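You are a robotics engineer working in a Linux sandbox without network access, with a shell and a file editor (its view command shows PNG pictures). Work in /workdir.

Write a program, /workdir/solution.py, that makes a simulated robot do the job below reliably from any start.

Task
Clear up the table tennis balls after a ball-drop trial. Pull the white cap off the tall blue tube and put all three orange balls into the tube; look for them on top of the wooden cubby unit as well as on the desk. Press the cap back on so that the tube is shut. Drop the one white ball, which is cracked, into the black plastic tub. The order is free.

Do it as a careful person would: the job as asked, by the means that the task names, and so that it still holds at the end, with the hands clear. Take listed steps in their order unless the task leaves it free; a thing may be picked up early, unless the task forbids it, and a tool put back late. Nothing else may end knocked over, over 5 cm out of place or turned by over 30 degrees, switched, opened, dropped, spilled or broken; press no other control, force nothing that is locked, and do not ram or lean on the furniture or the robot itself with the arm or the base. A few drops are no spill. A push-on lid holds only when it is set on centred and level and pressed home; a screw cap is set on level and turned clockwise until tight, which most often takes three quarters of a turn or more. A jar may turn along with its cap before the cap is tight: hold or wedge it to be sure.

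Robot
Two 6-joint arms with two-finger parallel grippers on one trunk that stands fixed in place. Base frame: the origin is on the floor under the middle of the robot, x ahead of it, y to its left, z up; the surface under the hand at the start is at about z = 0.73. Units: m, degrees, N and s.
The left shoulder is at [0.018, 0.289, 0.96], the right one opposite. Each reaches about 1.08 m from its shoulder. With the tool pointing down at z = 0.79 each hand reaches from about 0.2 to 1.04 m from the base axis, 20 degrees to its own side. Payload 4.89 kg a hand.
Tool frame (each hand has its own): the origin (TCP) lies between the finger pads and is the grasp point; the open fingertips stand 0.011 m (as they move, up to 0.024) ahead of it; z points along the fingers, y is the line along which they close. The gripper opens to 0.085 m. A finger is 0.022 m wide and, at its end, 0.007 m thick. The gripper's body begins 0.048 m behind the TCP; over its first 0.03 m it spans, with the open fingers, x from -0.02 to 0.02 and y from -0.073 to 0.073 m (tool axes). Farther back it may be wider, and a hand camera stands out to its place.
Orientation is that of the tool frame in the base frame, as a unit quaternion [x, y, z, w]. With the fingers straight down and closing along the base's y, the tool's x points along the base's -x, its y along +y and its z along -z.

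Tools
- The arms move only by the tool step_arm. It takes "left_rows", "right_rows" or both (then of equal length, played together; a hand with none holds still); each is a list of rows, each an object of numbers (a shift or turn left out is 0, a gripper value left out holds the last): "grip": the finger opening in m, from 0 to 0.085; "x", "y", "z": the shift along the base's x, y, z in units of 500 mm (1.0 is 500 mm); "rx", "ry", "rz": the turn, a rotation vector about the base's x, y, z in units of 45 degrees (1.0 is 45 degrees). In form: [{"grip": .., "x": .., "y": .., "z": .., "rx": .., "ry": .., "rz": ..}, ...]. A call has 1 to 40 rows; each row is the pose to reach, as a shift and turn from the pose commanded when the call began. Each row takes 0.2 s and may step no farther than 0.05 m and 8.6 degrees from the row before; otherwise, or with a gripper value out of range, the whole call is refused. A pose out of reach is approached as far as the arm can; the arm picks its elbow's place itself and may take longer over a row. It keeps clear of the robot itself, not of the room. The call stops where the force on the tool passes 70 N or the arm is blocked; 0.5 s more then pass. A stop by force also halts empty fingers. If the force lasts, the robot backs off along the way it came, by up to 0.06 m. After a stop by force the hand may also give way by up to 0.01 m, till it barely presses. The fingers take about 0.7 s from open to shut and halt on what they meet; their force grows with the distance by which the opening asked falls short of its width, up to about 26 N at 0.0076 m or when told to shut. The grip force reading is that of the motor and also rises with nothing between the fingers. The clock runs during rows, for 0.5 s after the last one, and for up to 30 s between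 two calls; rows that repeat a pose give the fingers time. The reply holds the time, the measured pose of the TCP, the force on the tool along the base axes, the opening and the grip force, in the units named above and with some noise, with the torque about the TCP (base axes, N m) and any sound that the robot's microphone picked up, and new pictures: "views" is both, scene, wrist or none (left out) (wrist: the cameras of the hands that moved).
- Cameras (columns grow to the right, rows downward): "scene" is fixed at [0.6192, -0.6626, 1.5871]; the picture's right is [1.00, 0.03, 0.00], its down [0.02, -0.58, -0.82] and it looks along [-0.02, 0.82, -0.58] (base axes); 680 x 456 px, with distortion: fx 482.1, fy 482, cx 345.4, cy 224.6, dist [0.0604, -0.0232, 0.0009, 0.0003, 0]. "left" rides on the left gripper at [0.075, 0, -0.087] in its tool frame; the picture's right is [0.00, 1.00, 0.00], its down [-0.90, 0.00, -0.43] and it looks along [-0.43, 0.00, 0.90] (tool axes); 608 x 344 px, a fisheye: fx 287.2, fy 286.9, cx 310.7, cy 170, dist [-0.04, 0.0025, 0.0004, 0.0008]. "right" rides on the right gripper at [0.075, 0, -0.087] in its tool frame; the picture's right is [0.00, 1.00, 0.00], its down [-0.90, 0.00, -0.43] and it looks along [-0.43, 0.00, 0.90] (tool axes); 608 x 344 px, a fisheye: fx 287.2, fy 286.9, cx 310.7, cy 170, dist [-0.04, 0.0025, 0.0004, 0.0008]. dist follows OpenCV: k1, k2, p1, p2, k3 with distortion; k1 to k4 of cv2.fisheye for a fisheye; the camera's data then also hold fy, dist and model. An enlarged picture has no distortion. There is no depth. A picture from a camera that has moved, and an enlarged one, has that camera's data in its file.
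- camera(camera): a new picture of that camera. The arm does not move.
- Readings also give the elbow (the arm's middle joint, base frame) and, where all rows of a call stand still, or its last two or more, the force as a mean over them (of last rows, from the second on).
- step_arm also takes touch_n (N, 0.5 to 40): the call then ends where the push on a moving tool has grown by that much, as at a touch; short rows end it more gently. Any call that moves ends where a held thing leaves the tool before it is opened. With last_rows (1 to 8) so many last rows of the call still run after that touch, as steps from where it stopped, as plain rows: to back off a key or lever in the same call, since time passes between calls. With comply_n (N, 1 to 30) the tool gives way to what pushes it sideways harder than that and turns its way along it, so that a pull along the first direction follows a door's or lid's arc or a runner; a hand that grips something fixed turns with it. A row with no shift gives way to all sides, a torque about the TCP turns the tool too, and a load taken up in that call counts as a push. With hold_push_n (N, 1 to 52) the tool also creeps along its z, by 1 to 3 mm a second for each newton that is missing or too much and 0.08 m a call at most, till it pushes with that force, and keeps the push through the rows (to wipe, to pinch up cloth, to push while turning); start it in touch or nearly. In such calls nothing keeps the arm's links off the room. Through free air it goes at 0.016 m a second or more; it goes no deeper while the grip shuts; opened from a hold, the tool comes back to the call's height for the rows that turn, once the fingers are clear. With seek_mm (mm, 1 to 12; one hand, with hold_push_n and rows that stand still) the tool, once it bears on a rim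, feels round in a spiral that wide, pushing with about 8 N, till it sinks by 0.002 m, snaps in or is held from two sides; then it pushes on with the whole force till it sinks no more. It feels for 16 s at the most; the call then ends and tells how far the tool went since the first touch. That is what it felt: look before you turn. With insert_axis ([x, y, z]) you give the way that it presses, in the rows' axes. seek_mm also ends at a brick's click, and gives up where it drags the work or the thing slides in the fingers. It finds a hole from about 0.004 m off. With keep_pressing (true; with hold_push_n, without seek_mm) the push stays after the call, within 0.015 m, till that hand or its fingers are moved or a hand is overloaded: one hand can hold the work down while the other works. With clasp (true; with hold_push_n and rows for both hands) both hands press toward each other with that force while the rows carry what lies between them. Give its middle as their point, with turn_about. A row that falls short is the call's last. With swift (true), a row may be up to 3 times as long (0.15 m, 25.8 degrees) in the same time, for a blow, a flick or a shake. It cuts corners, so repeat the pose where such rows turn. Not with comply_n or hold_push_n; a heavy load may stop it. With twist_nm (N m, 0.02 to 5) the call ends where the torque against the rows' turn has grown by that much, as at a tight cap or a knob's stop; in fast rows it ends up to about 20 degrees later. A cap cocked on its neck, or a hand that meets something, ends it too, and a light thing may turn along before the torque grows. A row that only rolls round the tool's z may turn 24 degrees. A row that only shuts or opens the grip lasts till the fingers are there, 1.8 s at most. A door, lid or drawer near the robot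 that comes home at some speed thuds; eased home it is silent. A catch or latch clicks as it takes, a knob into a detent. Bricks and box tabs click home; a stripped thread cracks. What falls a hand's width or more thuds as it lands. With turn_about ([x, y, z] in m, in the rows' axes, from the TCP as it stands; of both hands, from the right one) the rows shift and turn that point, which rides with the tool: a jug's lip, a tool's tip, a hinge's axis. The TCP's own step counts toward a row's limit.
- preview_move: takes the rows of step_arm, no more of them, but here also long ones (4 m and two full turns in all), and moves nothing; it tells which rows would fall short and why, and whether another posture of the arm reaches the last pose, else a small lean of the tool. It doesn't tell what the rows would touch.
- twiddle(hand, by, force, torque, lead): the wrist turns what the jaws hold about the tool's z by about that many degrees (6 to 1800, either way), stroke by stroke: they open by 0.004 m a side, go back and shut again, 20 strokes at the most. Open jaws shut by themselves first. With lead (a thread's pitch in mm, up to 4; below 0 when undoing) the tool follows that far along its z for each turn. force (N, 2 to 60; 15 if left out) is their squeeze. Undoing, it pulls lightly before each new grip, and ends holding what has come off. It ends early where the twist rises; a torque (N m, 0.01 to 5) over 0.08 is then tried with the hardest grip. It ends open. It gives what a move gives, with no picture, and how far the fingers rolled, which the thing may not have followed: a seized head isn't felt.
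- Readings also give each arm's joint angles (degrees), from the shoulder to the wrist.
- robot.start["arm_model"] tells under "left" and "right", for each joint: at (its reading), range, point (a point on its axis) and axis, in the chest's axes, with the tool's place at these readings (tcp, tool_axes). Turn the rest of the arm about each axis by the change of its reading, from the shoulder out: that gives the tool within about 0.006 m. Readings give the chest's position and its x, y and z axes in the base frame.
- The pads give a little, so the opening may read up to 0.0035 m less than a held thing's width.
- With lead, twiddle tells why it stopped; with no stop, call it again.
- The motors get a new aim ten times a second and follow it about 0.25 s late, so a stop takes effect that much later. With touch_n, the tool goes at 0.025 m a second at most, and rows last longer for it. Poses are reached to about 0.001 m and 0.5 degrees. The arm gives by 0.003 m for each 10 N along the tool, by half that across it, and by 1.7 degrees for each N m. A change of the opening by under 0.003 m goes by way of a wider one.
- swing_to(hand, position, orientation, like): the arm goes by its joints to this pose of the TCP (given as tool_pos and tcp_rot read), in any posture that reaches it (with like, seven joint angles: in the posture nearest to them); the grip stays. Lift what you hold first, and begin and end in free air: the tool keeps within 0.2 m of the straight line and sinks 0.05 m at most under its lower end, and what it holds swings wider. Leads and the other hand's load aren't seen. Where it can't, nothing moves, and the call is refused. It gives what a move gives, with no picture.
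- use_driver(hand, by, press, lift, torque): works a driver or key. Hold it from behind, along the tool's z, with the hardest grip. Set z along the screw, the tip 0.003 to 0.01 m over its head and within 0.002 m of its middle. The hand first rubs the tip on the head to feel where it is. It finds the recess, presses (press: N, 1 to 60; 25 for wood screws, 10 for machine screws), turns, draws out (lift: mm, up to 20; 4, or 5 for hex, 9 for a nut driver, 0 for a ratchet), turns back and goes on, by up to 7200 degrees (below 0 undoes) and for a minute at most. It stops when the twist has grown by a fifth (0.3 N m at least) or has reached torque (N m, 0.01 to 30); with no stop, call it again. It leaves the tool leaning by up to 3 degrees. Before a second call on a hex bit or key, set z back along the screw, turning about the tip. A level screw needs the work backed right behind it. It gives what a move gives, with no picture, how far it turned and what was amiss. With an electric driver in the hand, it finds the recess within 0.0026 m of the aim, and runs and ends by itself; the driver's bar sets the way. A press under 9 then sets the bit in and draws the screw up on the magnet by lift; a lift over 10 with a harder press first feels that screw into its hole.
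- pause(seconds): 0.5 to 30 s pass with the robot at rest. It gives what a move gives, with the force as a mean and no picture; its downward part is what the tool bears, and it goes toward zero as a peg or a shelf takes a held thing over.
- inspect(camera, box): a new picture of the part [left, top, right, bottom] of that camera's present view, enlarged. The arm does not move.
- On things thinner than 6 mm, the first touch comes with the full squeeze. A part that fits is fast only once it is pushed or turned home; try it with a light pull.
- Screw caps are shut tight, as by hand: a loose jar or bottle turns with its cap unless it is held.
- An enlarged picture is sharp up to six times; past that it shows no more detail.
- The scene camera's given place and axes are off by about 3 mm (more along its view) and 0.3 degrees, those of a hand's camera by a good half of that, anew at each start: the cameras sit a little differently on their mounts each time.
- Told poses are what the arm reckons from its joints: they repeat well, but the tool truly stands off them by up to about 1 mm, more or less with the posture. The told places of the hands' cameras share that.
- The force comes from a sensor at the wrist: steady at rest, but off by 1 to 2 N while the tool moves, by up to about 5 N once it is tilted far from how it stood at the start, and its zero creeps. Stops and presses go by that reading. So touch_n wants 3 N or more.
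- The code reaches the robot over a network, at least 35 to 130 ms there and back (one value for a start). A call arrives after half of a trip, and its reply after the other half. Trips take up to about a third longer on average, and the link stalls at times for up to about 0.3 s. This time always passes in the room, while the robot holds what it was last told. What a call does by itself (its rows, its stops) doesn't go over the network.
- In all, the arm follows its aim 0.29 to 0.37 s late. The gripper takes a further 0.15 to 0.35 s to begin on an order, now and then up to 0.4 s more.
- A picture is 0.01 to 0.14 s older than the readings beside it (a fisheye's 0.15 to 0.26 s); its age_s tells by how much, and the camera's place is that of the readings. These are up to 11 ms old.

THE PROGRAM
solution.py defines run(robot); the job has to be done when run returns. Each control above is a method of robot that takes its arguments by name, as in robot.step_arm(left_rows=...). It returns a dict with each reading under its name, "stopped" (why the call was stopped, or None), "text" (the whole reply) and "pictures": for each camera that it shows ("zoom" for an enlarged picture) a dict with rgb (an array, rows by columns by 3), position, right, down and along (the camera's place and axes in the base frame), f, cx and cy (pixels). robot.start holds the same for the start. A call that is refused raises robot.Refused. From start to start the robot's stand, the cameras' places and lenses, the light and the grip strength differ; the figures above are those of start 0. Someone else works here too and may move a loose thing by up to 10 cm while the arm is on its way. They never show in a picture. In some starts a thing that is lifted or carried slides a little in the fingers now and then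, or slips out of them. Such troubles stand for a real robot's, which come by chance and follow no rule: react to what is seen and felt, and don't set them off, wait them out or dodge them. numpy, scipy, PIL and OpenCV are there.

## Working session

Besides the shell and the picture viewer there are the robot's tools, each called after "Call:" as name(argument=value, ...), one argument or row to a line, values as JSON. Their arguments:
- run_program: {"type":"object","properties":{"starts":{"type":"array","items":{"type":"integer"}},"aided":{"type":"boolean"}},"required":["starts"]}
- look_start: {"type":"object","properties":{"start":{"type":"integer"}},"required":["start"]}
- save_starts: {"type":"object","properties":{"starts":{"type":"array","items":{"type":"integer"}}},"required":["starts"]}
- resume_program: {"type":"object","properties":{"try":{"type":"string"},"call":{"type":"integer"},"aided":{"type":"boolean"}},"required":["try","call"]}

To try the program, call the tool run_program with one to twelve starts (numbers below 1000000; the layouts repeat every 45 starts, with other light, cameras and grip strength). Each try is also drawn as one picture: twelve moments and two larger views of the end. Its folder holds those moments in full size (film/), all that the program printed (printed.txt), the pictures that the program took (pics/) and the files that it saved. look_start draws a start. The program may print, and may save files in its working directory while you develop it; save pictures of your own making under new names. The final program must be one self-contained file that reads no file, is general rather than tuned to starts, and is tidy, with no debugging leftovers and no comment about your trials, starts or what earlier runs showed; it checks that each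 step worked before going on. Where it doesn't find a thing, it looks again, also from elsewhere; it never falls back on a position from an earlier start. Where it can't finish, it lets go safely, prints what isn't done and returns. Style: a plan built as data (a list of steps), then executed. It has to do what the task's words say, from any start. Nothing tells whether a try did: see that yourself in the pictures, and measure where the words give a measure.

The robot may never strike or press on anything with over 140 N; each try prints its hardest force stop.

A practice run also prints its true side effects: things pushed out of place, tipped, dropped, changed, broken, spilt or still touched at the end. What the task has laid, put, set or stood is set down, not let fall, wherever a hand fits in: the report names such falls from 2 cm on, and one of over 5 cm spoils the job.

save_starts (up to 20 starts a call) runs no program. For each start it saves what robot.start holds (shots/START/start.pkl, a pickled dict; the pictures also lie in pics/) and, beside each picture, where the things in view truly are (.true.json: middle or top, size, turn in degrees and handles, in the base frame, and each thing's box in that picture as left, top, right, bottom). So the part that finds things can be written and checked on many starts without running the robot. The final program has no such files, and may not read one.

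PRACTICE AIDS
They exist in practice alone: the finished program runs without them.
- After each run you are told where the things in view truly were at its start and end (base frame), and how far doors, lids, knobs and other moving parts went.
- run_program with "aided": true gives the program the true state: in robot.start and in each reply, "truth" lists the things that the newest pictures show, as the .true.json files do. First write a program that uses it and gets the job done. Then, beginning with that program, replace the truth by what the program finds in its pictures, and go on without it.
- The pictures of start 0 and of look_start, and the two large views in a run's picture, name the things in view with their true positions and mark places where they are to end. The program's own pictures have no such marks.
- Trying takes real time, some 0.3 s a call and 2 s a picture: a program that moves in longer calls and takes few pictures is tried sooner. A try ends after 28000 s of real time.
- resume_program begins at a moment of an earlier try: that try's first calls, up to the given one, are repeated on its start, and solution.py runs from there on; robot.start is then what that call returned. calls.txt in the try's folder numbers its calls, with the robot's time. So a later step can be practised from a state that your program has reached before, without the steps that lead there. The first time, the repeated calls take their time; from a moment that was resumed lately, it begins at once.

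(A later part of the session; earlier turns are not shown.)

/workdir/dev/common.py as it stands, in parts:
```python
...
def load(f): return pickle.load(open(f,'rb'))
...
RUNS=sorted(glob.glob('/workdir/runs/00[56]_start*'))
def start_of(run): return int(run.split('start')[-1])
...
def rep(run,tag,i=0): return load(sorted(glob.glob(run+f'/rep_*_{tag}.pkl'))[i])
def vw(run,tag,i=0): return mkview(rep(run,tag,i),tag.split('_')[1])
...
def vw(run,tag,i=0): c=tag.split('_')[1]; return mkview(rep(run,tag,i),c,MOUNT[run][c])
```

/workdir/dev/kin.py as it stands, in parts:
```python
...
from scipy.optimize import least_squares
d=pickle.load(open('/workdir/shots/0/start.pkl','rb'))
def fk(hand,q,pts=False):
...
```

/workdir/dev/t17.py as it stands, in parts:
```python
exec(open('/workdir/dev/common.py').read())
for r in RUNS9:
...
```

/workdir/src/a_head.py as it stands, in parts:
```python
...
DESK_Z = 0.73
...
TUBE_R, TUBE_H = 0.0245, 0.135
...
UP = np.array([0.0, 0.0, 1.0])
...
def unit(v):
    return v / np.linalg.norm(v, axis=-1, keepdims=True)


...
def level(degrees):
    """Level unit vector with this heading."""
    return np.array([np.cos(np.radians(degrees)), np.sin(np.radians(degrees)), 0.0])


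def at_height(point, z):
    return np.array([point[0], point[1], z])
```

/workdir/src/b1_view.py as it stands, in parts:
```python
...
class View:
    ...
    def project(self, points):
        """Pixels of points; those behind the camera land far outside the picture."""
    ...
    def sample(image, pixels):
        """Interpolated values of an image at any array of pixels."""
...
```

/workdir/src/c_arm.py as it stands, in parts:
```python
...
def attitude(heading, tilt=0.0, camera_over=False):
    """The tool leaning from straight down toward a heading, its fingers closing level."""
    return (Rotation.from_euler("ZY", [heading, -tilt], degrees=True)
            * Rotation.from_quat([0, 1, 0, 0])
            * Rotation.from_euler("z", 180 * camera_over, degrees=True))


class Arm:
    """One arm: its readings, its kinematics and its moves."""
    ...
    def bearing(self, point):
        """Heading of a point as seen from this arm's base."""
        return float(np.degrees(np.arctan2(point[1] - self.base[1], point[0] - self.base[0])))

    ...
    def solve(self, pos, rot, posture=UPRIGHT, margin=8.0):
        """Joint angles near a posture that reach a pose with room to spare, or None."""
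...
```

View /workdir/start0/pics/000_scene.png

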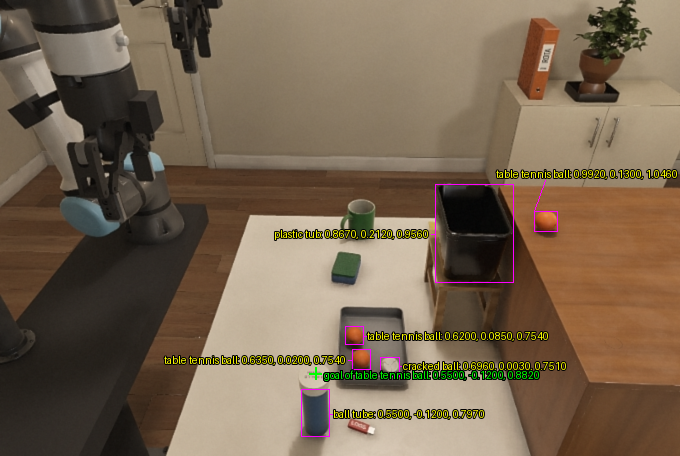

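View /workdir/runs/006_start10/film.png

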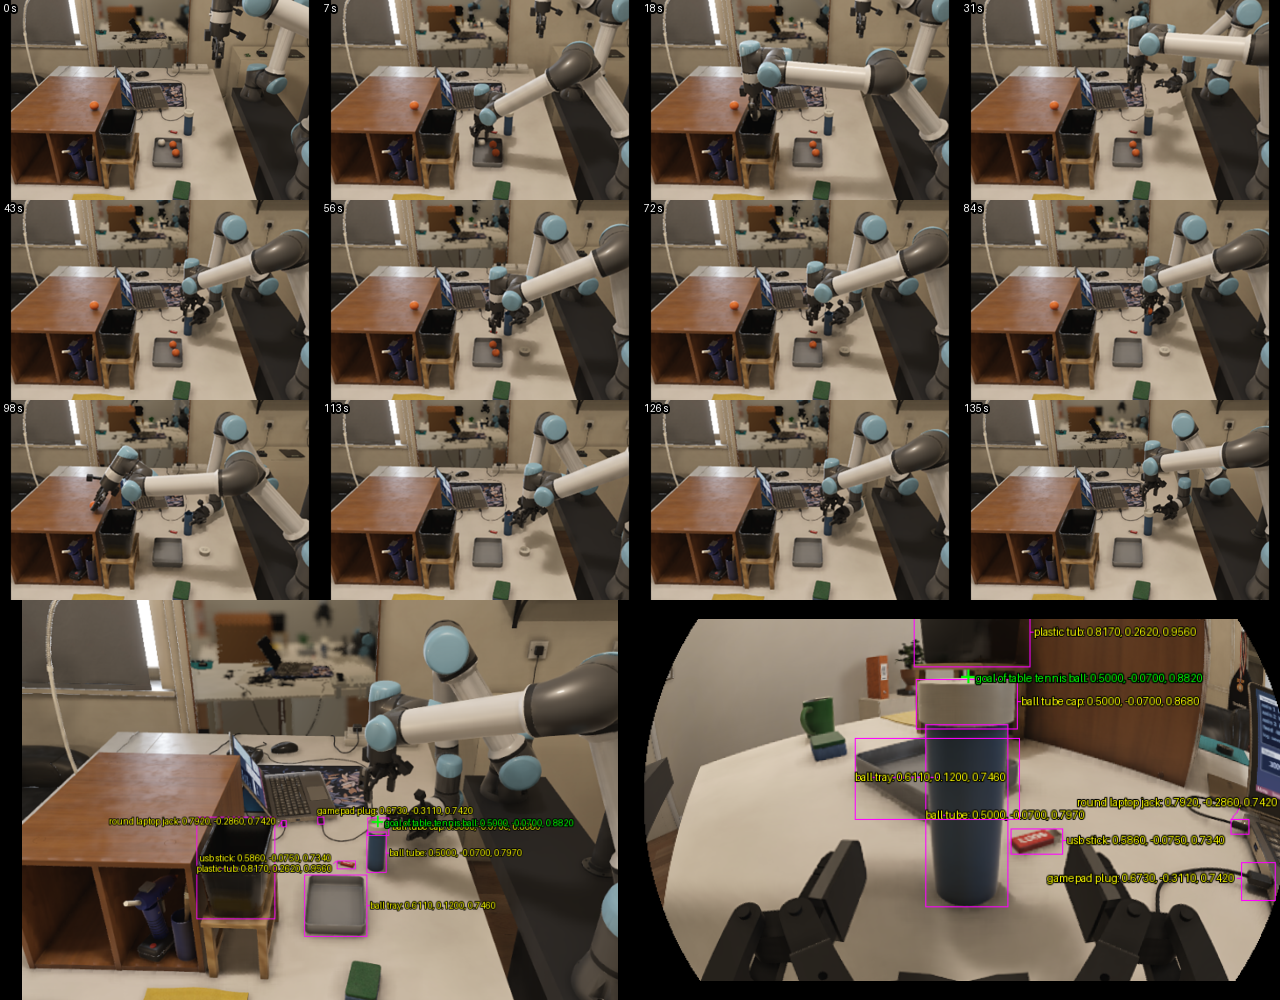

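```bash
cd /workdir && cut -c1-220 runs/006_start10/printed.txt | head -130; python3 - <<'E'
import json
for t in json.load(open('shots/0/pics/000_scene.true.json')): print(t)
for t in json.load(open('shots/0/pics/000_left.true.json')): print(t)
E
```

```text
   #1  step l t2 p[0.5998, 0.1501, 1.2799] F[-0.3, 1.6, 1.0] o0.0852 g0 q6 15  
   #2 truth tube=[0.5, -0.07, 0.797] O1=[0.942, 0.18, 1.046] O2=[0.57, 0.135, 0.754] O3=[0.585, 0.07, 0.754] W=[0.646, 0.053, 0.751] tub=[0.817, 0.262, 0.956]
   #4 survey step l t4 p[0.6459, 0.0529, 0.9111] F[0.2, 0.9, 1.4] o0.0524 g0 q6 -4  
   #5 truth tray=[0.61, 0.12, 0.746] cap=[0.5, -0.07, 0.868]
heading (np.float64(-0.002856270527132245), -55)
   #6 b160 step l t6 p[0.6463, 0.0531, 0.8111] F[0.2, 0.7, 0.0] o0.0524 g0 q6 -34  
   #8 b60 step l t7 p[0.6456, 0.053, 0.7908] F[0.9, 0.9, 0.5] o0.0524 g0 q6 -34  
   #9 b60 step l t9 p[0.6466, 0.0529, 0.7607] F[0.3, 0.9, 1.5] o0.0524 g0 q6 -34  
   #10 b60 step l t11 p[0.6466, 0.0529, 0.7607] F[0.5, 0.1, 1.9] o0.0393 g33 q6 -34  
   #11 truth W=[0.647, 0.053, 0.751] tray=[0.611, 0.12, 0.746]
   #12 bheld step l t12 p[0.6467, 0.0531, 0.8115] F[0.6, 0.9, -0.1] o0.0393 g33 q6 -34  
   #13 truth W=[0.647, 0.053, 0.802]
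   #14 bup step l t16 p[0.8159, 0.262, 1.1196] F[-0.1, 1.0, 0.5] o0.0393 g32 q6 2  
   #15 truth W=[0.819, 0.263, 1.11]
   #16 overtub step l t18 p[0.8269, 0.2616, 1.0604] F[-0.4, 0.6, -0.5] o0.0393 g33 q6 2  
   #17 overtub step l t22 p[0.8271, 0.2628, 0.9681] F[0.2, 0.9, 0.6] o0.0393 g32 q6 2  
   #18 truth W=[0.828, 0.263, 0.958]
   #19 intub step l t23 p[0.8273, 0.2626, 0.967] F[-0.4, 0.6, 0.2] o0.0503 g0 q6 2  
   #20 intub step l t25 p[0.8168, 0.2615, 1.1205] F[-0.1, 0.8, -0.1] o0.0503 g0 q6 2  
   #21 truth W=[0.831, 0.264, 0.908]
   #22 outtub step l t27 p[0.5803, 0.1008, 1.1195] F[0.6, 1.0, 0.1] o0.0852 g0 q6 -1  
   #24 back swin r t31 p[0.4312, -0.1427, 0.9846] F[-2.1, 0.0, 0.6] o0.0852 g0 q6 0  
   #26 high step r t32 p[0.4515, -0.1205, 0.8153] F[-2.6, -0.5, 0.1] o0.0852 g0 q6 -0  
   #28 pre step r t35 p[0.4997, -0.0702, 0.8154] F[-3.6, -0.2, -0.3] o0.0852 g0 q6 -0  
   #30 around step r t37 p[0.4998, -0.0703, 0.8155] F[-2.5, -0.6, -0.3] o0.0479 g42 q6 -0  
   #32 held step l t39 p[0.4999, -0.0709, 0.9501] F[-0.5, 0.6, -0.7] o0.0852 g0 q6 -7  
   #33 truth tube=[0.5, -0.07, 0.798]
   #34 overcap step l t41 p[0.5002, -0.07, 0.88] F[0.6, 0.6, 0.3] o0.0852 g0 q6 -7  
   #35 overcap step l t43 p[0.5001, -0.07, 0.8801] F[-1.1, 3.1, 7.1] o0.0564 g42 q6 -7  
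   #38 capheld step l t45 p[0.4997, -0.0695, 0.8969] F[-0.2, 0.7, -0.6] o0.0564 g42 q6 -7  heard: pop
   #39 truth cap=[0.5, -0.069, 0.885]
   #41 pulled step l t48 p[0.42, 0.1, 0.7747] F[0.0, 0.9, 1.1] o0.0564 g42 q6 -18  
   #42 truth cap=[0.42, 0.1, 0.763]
   #43 carry step l t50 p[0.4201, 0.1001, 0.753] F[0.9, 0.6, 1.3] o0.0564 g42 q6 -18 STOP stopped in row 10 (left hand): the force on the tool changed by as much as was asked; the commanded pose now l 
   #44 truth cap=[0.42, 0.1, 0.741]
   #45 setdown step l t52 p[0.42, 0.1001, 0.753] F[0.1, 0.6, 0.6] o0.0848 g0 q6 -18  
   #46 setdown step l t53 p[0.4202, 0.0997, 0.8199] F[-0.4, 0.6, -0.8] o0.0848 g0 q6 -18  
   #48 parked step l t54 p[0.42, 0.1001, 0.9205] F[0.0, 0.2, -0.5] o0.0848 g0 q6 -18  
   #49 parked step l t56 p[0.5708, 0.1352, 0.9134] F[0.0, 0.4, -0.3] o0.0520 g0 q6 -9  
heading (np.float64(0.008237784483190248), -15)
   #51 b160 step l t57 p[0.5693, 0.1349, 0.8142] F[-0.2, 0.1, -0.1] o0.0520 g0 q6 1  
   #53 b60 step l t58 p[0.5697, 0.1349, 0.7941] F[0.1, -0.2, 0.1] o0.0520 g0 q6 1  
   #54 b60 step l t60 p[0.5705, 0.135, 0.7639] F[0.3, 1.0, 0.7] o0.0520 g0 q6 1  
   #55 b60 step l t62 p[0.5705, 0.135, 0.764] F[0.0, 0.7, 0.2] o0.0396 g37 q6 1  
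   #57 bheld step l t63 p[0.5706, 0.1352, 0.8144] F[0.1, 0.3, -0.3] o0.0396 g37 q6 1  
   #58 truth O2=[0.57, 0.135, 0.804]
   #59 bup step l t66 p[0.4992, -0.0699, 0.9195] F[1.0, 1.2, 0.2] o0.0396 g36 q6 -7  
   #60 truth O2=[0.499, -0.07, 0.909]
   #61 overtube step l t67 p[0.5005, -0.07, 0.8912] F[-0.3, 0.9, 0.1] o0.0396 g36 q6 -7  
   #62 truth O2=[0.5, -0.07, 0.881]
   #63 attube step l t68 p[0.5005, -0.0699, 0.8907] F[-0.2, 0.6, -0.2] o0.0503 g0 q6 -7  heard: thud
   #64 attube step l t70 p[0.5546, -0.1219, 0.9307] F[-0.9, 0.2, -0.6] o0.0503 g0 q6 -7  
   #65 truth O2=[0.501, -0.07, 0.754]
   #66 peek step l t72 p[0.5845, 0.0702, 0.9136] F[-0.1, 0.1, 0.3] o0.0524 g0 q6 -4  
heading (np.float64(0.010244660940672548), -45)
   #68 b160 step l t74 p[0.5854, 0.0698, 0.814] F[-0.4, 1.0, 0.8] o0.0524 g0 q6 -24  
   #70 b60 step l t74 p[0.5851, 0.0698, 0.794] F[0.3, 1.3, 0.4] o0.0524 g0 q6 -23  
   #71 b60 step l t76 p[0.5846, 0.0699, 0.7644] F[0.5, 1.0, 0.6] o0.0524 g0 q6 -23  
   #72 b60 step l t79 p[0.5847, 0.0699, 0.7645] F[0.2, 0.8, 0.4] o0.0396 g40 q6 -23  
   #73 truth O3=[0.585, 0.069, 0.754]
   #74 bheld step l t80 p[0.5854, 0.0702, 0.8144] F[0.4, 0.2, 0.1] o0.0396 g40 q6 -23  
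   #75 truth O3=[0.586, 0.07, 0.804]
   #76 bup step l t82 p[0.4989, -0.07, 0.9197] F[-0.1, 0.2, 0.0] o0.0396 g40 q6 -8  
   #77 truth O3=[0.5, -0.07, 0.909]
   #78 overtube step l t84 p[0.5003, -0.0702, 0.8908] F[0.1, 0.1, 0.6] o0.0396 g39 q6 -7  
   #79 truth O3=[0.501, -0.07, 0.88]
   #80 attube step l t85 p[0.5004, -0.0702, 0.8909] F[0.0, 0.9, 0.8] o0.0503 g0 q6 -7  heard: thud
   #81 attube step l t87 p[0.554, -0.1214, 0.9303] F[-0.7, 1.0, -0.1] o0.0503 g0 q6 -6  
   #82 truth O2=[0.501, -0.069, 0.754] O3=[0.499, -0.071, 0.794]
tilt 35 25 [   9.706    46.5554    0.       52.7252  132.7073  101.0364 -163.8319]
   #83 peek step l t92 p[0.8017, 0.1559, 1.2504] F[-1.0, 2.0, 0.6] o0.0604 g0 q6 -160  
   #85 c250 step l t93 p[0.8511, 0.1645, 1.1776] F[0.4, 2.0, 1.2] o0.0524 g0 q6 -162  
   #87 b160 step l t95 p[0.9079, 0.1739, 1.095] F[-0.9, 2.8, 0.7] o0.0524 g0 q6 -163  
   #89 b60 step l t96 p[0.919, 0.1754, 1.0792] F[-0.5, 1.4, 0.2] o0.0524 g0 q6 -163  
   #90 b60 step l t98 p[0.9368, 0.1797, 1.0536] F[-0.1, 2.6, 1.3] o0.0524 g0 q6 -164  
   #91 b60 step l t99 p[0.9373, 0.1796, 1.054] F[0.1, 2.1, 0.8] o0.0396 g36 q6 -164  
   #93 bheld step l t101 p[0.9371, 0.1794, 1.1038] F[-0.9, 3.1, 0.3] o0.0396 g37 q6 -164  
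   #94 truth O1=[0.942, 0.18, 1.095]
   #95 bup step l t107 p[0.4997, -0.0701, 0.9298] F[-0.4, 0.1, 0.6] o0.0396 g36 q6 -7  
   #96 truth O1=[0.5, -0.071, 0.92]
   #97 overtube step l t109 p[0.5001, -0.07, 0.8912] F[0.4, 0.5, 0.2] o0.0396 g36 q6 -7  
   #98 truth O1=[0.501, -0.071, 0.881]
   #99 attube step l t110 p[0.5001, -0.07, 0.8912] F[-0.7, 0.4, 0.2] o0.0503 g0 q6 -7  
   #100 attube step l t111 p[0.5546, -0.1208, 0.9299] F[-0.2, 0.8, 0.0] o0.0503 g0 q6 -7  
   #101 truth O1=[0.501, -0.069, 0.834]
   #102 peek step l t113 p[0.4196, 0.0997, 0.9201] F[0.2, 0.6, 0.3] o0.0852 g0 q6 -18  
   #104 tocap step l t115 p[0.4203, 0.1, 0.8106] F[0.3, 0.9, 0.2] o0.0852 g0 q6 -18  
   #106 tocap2 step l t116 p[0.4203, 0.0999, 0.7817] F[0.3, 0.6, 0.7] o0.0852 g0 q6 -18  
   #107 tocap2 step l t118 p[0.4199, 0.0997, 0.7525] F[0.0, 0.3, 0.4] o0.0852 g0 q6 -18  
   #108 tocap2 step l t120 p[0.4199, 0.0995, 0.7528] F[0.9, 0.9, 0.7] o0.0564 g42 q6 -18  
   #110 capheld2 step l t122 p[0.4994, -0.0698, 0.8994] F[0.1, 0.5, -0.2] o0.0564 g42 q6 -7  
   #111 capheld2 step l t123 p[0.5005, -0.0695, 0.8951] F[0.0, 1.0, -0.1] o0.0564 g42 q6 -7  
   #112 truth cap=[0.5, -0.07, 0.884]
   #114 capover step l t126 p[0.5002, -0.0705, 0.8809] F[-0.7, 1.6, 1.1] o0.0564 g42 q6 -7 STOP stopped in row 11 (left hand): the force on the tool changed by as much as was asked; the commanded pose now l 
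   #115 truth cap=[0.5, -0.07, 0.869]
   #116 captouch step l t129 p[0.5004, -0.0705, 0.8794] F[-1.4, 4.1, 17.3] o0.0564 g42 q6 -7  heard: snap
   #117 truth tube=[0.5, -0.07, 0.797] O1=[0.501, -0.07, 0.834] cap=[0.5, -0.071, 0.868]
   #118 pressed step l t131 p[0.5001, -0.0701, 0.8796] F[-0.1, 1.1, 0.2] o0.0852 g0 q6 -7  
   #119 pressed step l t132 p[0.5, -0.0701, 0.9718] F[-0.3, 0.5, -1.0] o0.0852 g0 q6 -7  
   #120 truth tube=[0.5, -0.07, 0.798] O1=[0.501, -0.069, 0.834] cap=[0.5, -0.07, 0.868]
   #121 shut step r t134 p[0.4998, -0.0702, 0.8155] F[-2.9, -0.4, 0.5] o0.0852 g0 q6 0  
   #122 shut step r t135 p[0.438, -0.1348, 0.8146] F[-1.5, 0.0, 0.2] o0.0852 g0 q6 -0  
   #123 truth tube=[0.5, -0.07, 0.797]
time_s
things
time_s
things
```

```bash
cd /workdir && cat > dev/t18.py <<'E'
exec(open('/workdir/dev/common.py').read())
d=load('/workdir/shots/0/start.pkl')
print([k for k in d])
class R: start=d
rd=dict(d); L=Arm(R,'left',rd); Rr=Arm(R,'right',rd)
for tx,ty in[(.55,-.12),(.5,-.07),(.5,-.12),(.4,-.07),(.4,-.12),(.43,-.19),(.5,-.22),(.65,-.12),(.5,.03),(.43,0),(.62,-.19)]:
    foot=np.array([tx,ty,.73]); out=[]
    for off in(8,0,16,-8,24,-16,32):
        hd=Rr.bearing(foot)+off; u=level(hd); g=foot+.085*UP
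        qs=[Rr.solve(p,attitude(hd,t,True),Arm.SIDEWAYS,margin=3) for p,t in((g-.10*u+.17*UP,65),(g-.09*u,90),(g,90))]
        out.append('%d:'%off+''.join('-' if q is None else 'o' for q in qs))
        if off==8: q8=[None if q is None else q.round() for q in qs]
    print(tx,ty,*out,q8)
print(Rr.limits.T)
def blue_height(view,foot):
    toward=unit(at_height(view.origin-foot,0)); hs=np.arange(.10,.165,.0005)
    line=foot+TUBE_R*toward+hs[:,None]*UP
    blue=np.mean([view.sample(view.map('blue'),view.project(line+s*np.cross(UP,toward))) for s in(-.004,0,.004)],0)
    return hs,blue
for r in RUNS:
    out=[]
    for tag in('around','held','pulled','attube','capover','shut'):
        d=rep(r,tag+'_right'); v=vw(r,tag+'_right'); hs,b=blue_height(v,at_height(v.hand[0],DESK_Z))
        ref=np.median(b[:30]); out.append('%s %.2f %.4f'%(tag,ref,hs[np.argmax(b<ref-0.5*(ref-np.min(b)))]))
        if r==RUNS[0]: print(tag,b[::4].round(2))
    print(start_of(r),*out,sep=' | ')
d=rep(RUNS[0],'pulled_right'); print([k for k in d]); print(d['text'])
E
python3 dev/t18.py; cat runs/006_start10/calls.txt | sed -n 36,40p | cut -c1-300
```

```text
['stopped', 'text', 'clock', 'left_tool_pos', 'left_tcp_rot', 'left_contact_force', 'left_moment', 'left_opening', 'left_gripper_force', 'left_joint angles', 'left_elbow', 'right_tool_pos', 'right_tcp_rot', 'right_contact_force', 'right_moment', 'right_opening', 'right_gripper_force', 'right_joint angles', 'right_elbow', 'chest position', 'chest axes', 'pictures', 'arm_model']
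0.55 -0.12 8:ooo 0:ooo 16:ooo -8:ooo 24:ooo -16:ooo 32:ooo [array([ -9.,  -6.,   0., 129.,  -2., -47., -26.]), array([-12.,  36.,   0., 150.,  95., -39.,  -0.]), array([  2.,  36.,   0., 135.,  82., -53.,  -0.])]
0.5 -0.07 8:ooo 0:ooo 16:ooo -8:ooo 24:ooo -16:ooo 32:ooo [array([ -4.,  -8.,   0., 131.,  -3., -45., -27.]), array([ -7.,  36.,   0., 152.,  98., -36.,  -0.]), array([  8.,  36.,   0., 137.,  83., -52.,  -0.])]
0.5 -0.12 8:ooo 0:ooo 16:ooo -8:ooo 24:ooo -16:ooo 32:ooo [array([-15., -12.,   0., 135.,  -8., -40., -33.]), array([-18.,  38.,   0., 157., 105., -29.,  -0.]), array([  1.,  35.,   0., 142.,  88., -48.,  -0.])]
0.4 -0.07 8:o-o 0:o-o 16:ooo -8:o-o 24:ooo -16:ooo 32:ooo [array([-18., -17.,   0., 142., -21., -31., -52.]), None, array([  6.,  36.,   0., 150.,  95., -42.,  -0.])]
0.4 -0.12 8:o-o 0:o-o 16:o-o -8:o-o 24:ooo -16:o-o 32:ooo [array([ -45.,  -13.,    0.,  154.,  -49.,  -25., -100.]), None, array([ -6.,  38.,   0., 156., 103., -35.,  -0.])]
0.43 -0.19 8:--o 0:--o 16:o-o -8:--o 24:ooo -16:o-o 32:-oo [None, None, array([-20.,  40.,   0., 159., 109., -30.,  -0.])]
0.5 -0.22 8:o-o 0:o-o 16:ooo -8:o-o 24:ooo -16:ooo 32:ooo [array([-41., -17.,   0., 143., -24., -29., -56.]), None, array([-16.,  36.,   0., 150.,  96., -41.,  -0.])]
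0.65 -0.12 8:ooo 0:ooo 16:ooo -8:ooo 24:ooo -16:ooo 32:ooo [array([ -3.,   6.,   0., 117.,   2., -56., -18.]), array([ -4.,  36.,   0., 135.,  82., -51.,  -0.]), array([  4.,  40.,   0., 121.,  71., -59.,  -0.])]
0.5 0.03 8:ooo 0:ooo 16:ooo -8:ooo 24:ooo -16:ooo 32:ooo [array([ 12.,   1.,   0., 122.,   1., -53., -20.]), array([ 11.,  35.,   0., 141.,  86., -47.,  -0.]), array([ 21.,  38.,   0., 126.,  75., -57.,  -0.])]
0.43 0 8:ooo 0:ooo 16:ooo -8:ooo 24:ooo -16:ooo 32:ooo [array([  5.,  -8.,   0., 131.,  -4., -45., -28.]), array([  3.,  36.,   0., 152.,  98., -36.,  -0.]), array([ 18.,  36.,   0., 138.,  84., -51.,  -0.])]
0.62 -0.19 8:ooo 0:ooo 16:ooo -8:ooo 24:ooo -16:ooo 32:ooo [array([-14.,  -2.,   0., 125.,   0., -51., -22.]), array([-16.,  35.,   0., 145.,  90., -44.,  -0.]), array([ -4.,  37.,   0., 130.,  78., -55.,   0.])]
[[-170.  -95.    0.    2.  -66. -170. -175.]
 [ 170.  112.    0.  164.  273.  170.  175.]]
around [-0.01 -0.01  0.    0.01  0.03  0.04  0.05  0.05  0.06  0.06  0.07  0.06  0.06 -0.12 -0.2  -0.2  -0.2  -0.2  -0.2  -0.2  -0.2  -0.2  -0.19 -0.19 -0.19 -0.13 -0.13 -0.18 -0.35 -0.33 -0.27 -0.17 -0.17]
held [-0.01  0.01  0.02  0.04  0.06  0.08  0.09  0.1   0.11  0.11  0.12  0.12  0.1  -0.11 -0.19 -0.19 -0.19 -0.19 -0.19 -0.19 -0.19 -0.19 -0.19 -0.19 -0.18 -0.13 -0.13 -0.17 -0.35 -0.32 -0.27 -0.17 -0.16]
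pulled [-0.01  0.    0.02  0.03  0.06  0.07  0.08  0.09  0.1   0.11  0.12  0.12  0.12  0.13  0.12  0.13  0.12  0.12  0.07  0.02  0.05  0.04 -0.16 -0.15 -0.15 -0.13 -0.13 -0.14 -0.14 -0.13 -0.1  -0.1  -0.12]
attube [-0.02  0.    0.02  0.04  0.05  0.06  0.08  0.09  0.1   0.11  0.11  0.13  0.13  0.13  0.13  0.13  0.13  0.13  0.07 -0.12 -0.14 -0.14 -0.12 -0.13 -0.13 -0.13 -0.1  -0.12 -0.14 -0.13 -0.1  -0.12 -0.13]
capover [-0.01  0.01  0.02  0.04  0.05  0.07  0.09  0.1   0.12  0.12  0.13  0.13  0.13  0.14  0.14  0.14  0.14  0.13  0.05 -0.2  -0.21 -0.16 -0.15 -0.15 -0.14 -0.13 -0.12 -0.13 -0.14 -0.1  -0.1  -0.12 -0.13]
shut [-0.01  0.01  0.02  0.04  0.05  0.07  0.08  0.1   0.1   0.11  0.12  0.12  0.11 -0.1  -0.19 -0.2  -0.2  -0.2  -0.2  -0.2  -0.19 -0.2  -0.19 -0.19 -0.18 -0.12 -0.11 -0.16 -0.35 -0.32 -0.28 -0.17 -0.17]
3 | around 0.02 0.1270 | held 0.05 0.1270 | pulled 0.05 0.1425 | attube 0.04 0.1375 | capover 0.05 0.1375 | shut 0.05 0.1270
10 | around 0.04 0.1260 | held 0.07 0.1260 | pulled 0.06 0.1425 | attube 0.07 0.1380 | capover 0.08 0.1370 | shut 0.06 0.1260
2 | around 0.08 0.1265 | held 0.09 0.1265 | pulled 0.10 0.1430 | attube 0.10 0.1385 | capover 0.09 0.1370 | shut 0.09 0.1265
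4 | around 0.12 0.1250 | held 0.14 0.1250 | pulled 0.14 0.1425 | attube 0.14 0.1365 | capover 0.14 0.1370 | shut 0.13 0.1255
5 | around 0.09 0.1255 | held 0.12 0.1245 | pulled 0.12 0.1400 | attube 0.12 0.1385 | capover 0.12 0.1360 | shut 0.11 0.1245
6 | around 0.11 0.1255 | held 0.15 0.1255 | pulled 0.16 0.1425 | attube 0.17 0.1375 | capover 0.18 0.1365 | shut 0.17 0.1255
7 | around 0.06 0.1265 | held 0.09 0.1265 | pulled 0.09 0.1430 | attube 0.09 0.1380 | capover 0.09 0.1375 | shut 0.09 0.1265
8 | around 0.12 0.1265 | held 0.13 0.1265 | pulled 0.12 0.1420 | attube 0.12 0.1390 | capover 0.14 0.1380 | shut 0.12 0.1265
9 | around 0.08 0.1265 | held 0.12 0.1255 | pulled 0.11 0.1420 | attube 0.11 0.1380 | capover 0.11 0.1370 | shut 0.10 0.1260
['stopped', 'text', 'clock', 'left_tool_pos', 'left_tcp_rot', 'left_contact_force', 'left_moment', 'left_opening', 'left_gripper_force', 'left_joint angles', 'left_elbow', 'right_tool_pos', 'right_tcp_rot', 'right_contact_force', 'right_moment', 'right_opening', 'right_gripper_force', 'right_joint angles', 'right_elbow', 'chest position', 'chest axes', 'truth', "left joints allow a turn about the tool's z of", 'taken', 'left_mean force', 'right_mean force', "right joints allow a turn about the tool's z of", 'heard', 'pictures']
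taken
36 43.3 s camera
37 43.3 s camera
38 45.0 s step_arm
39 45.1 s camera
40 45.1 s camera
```

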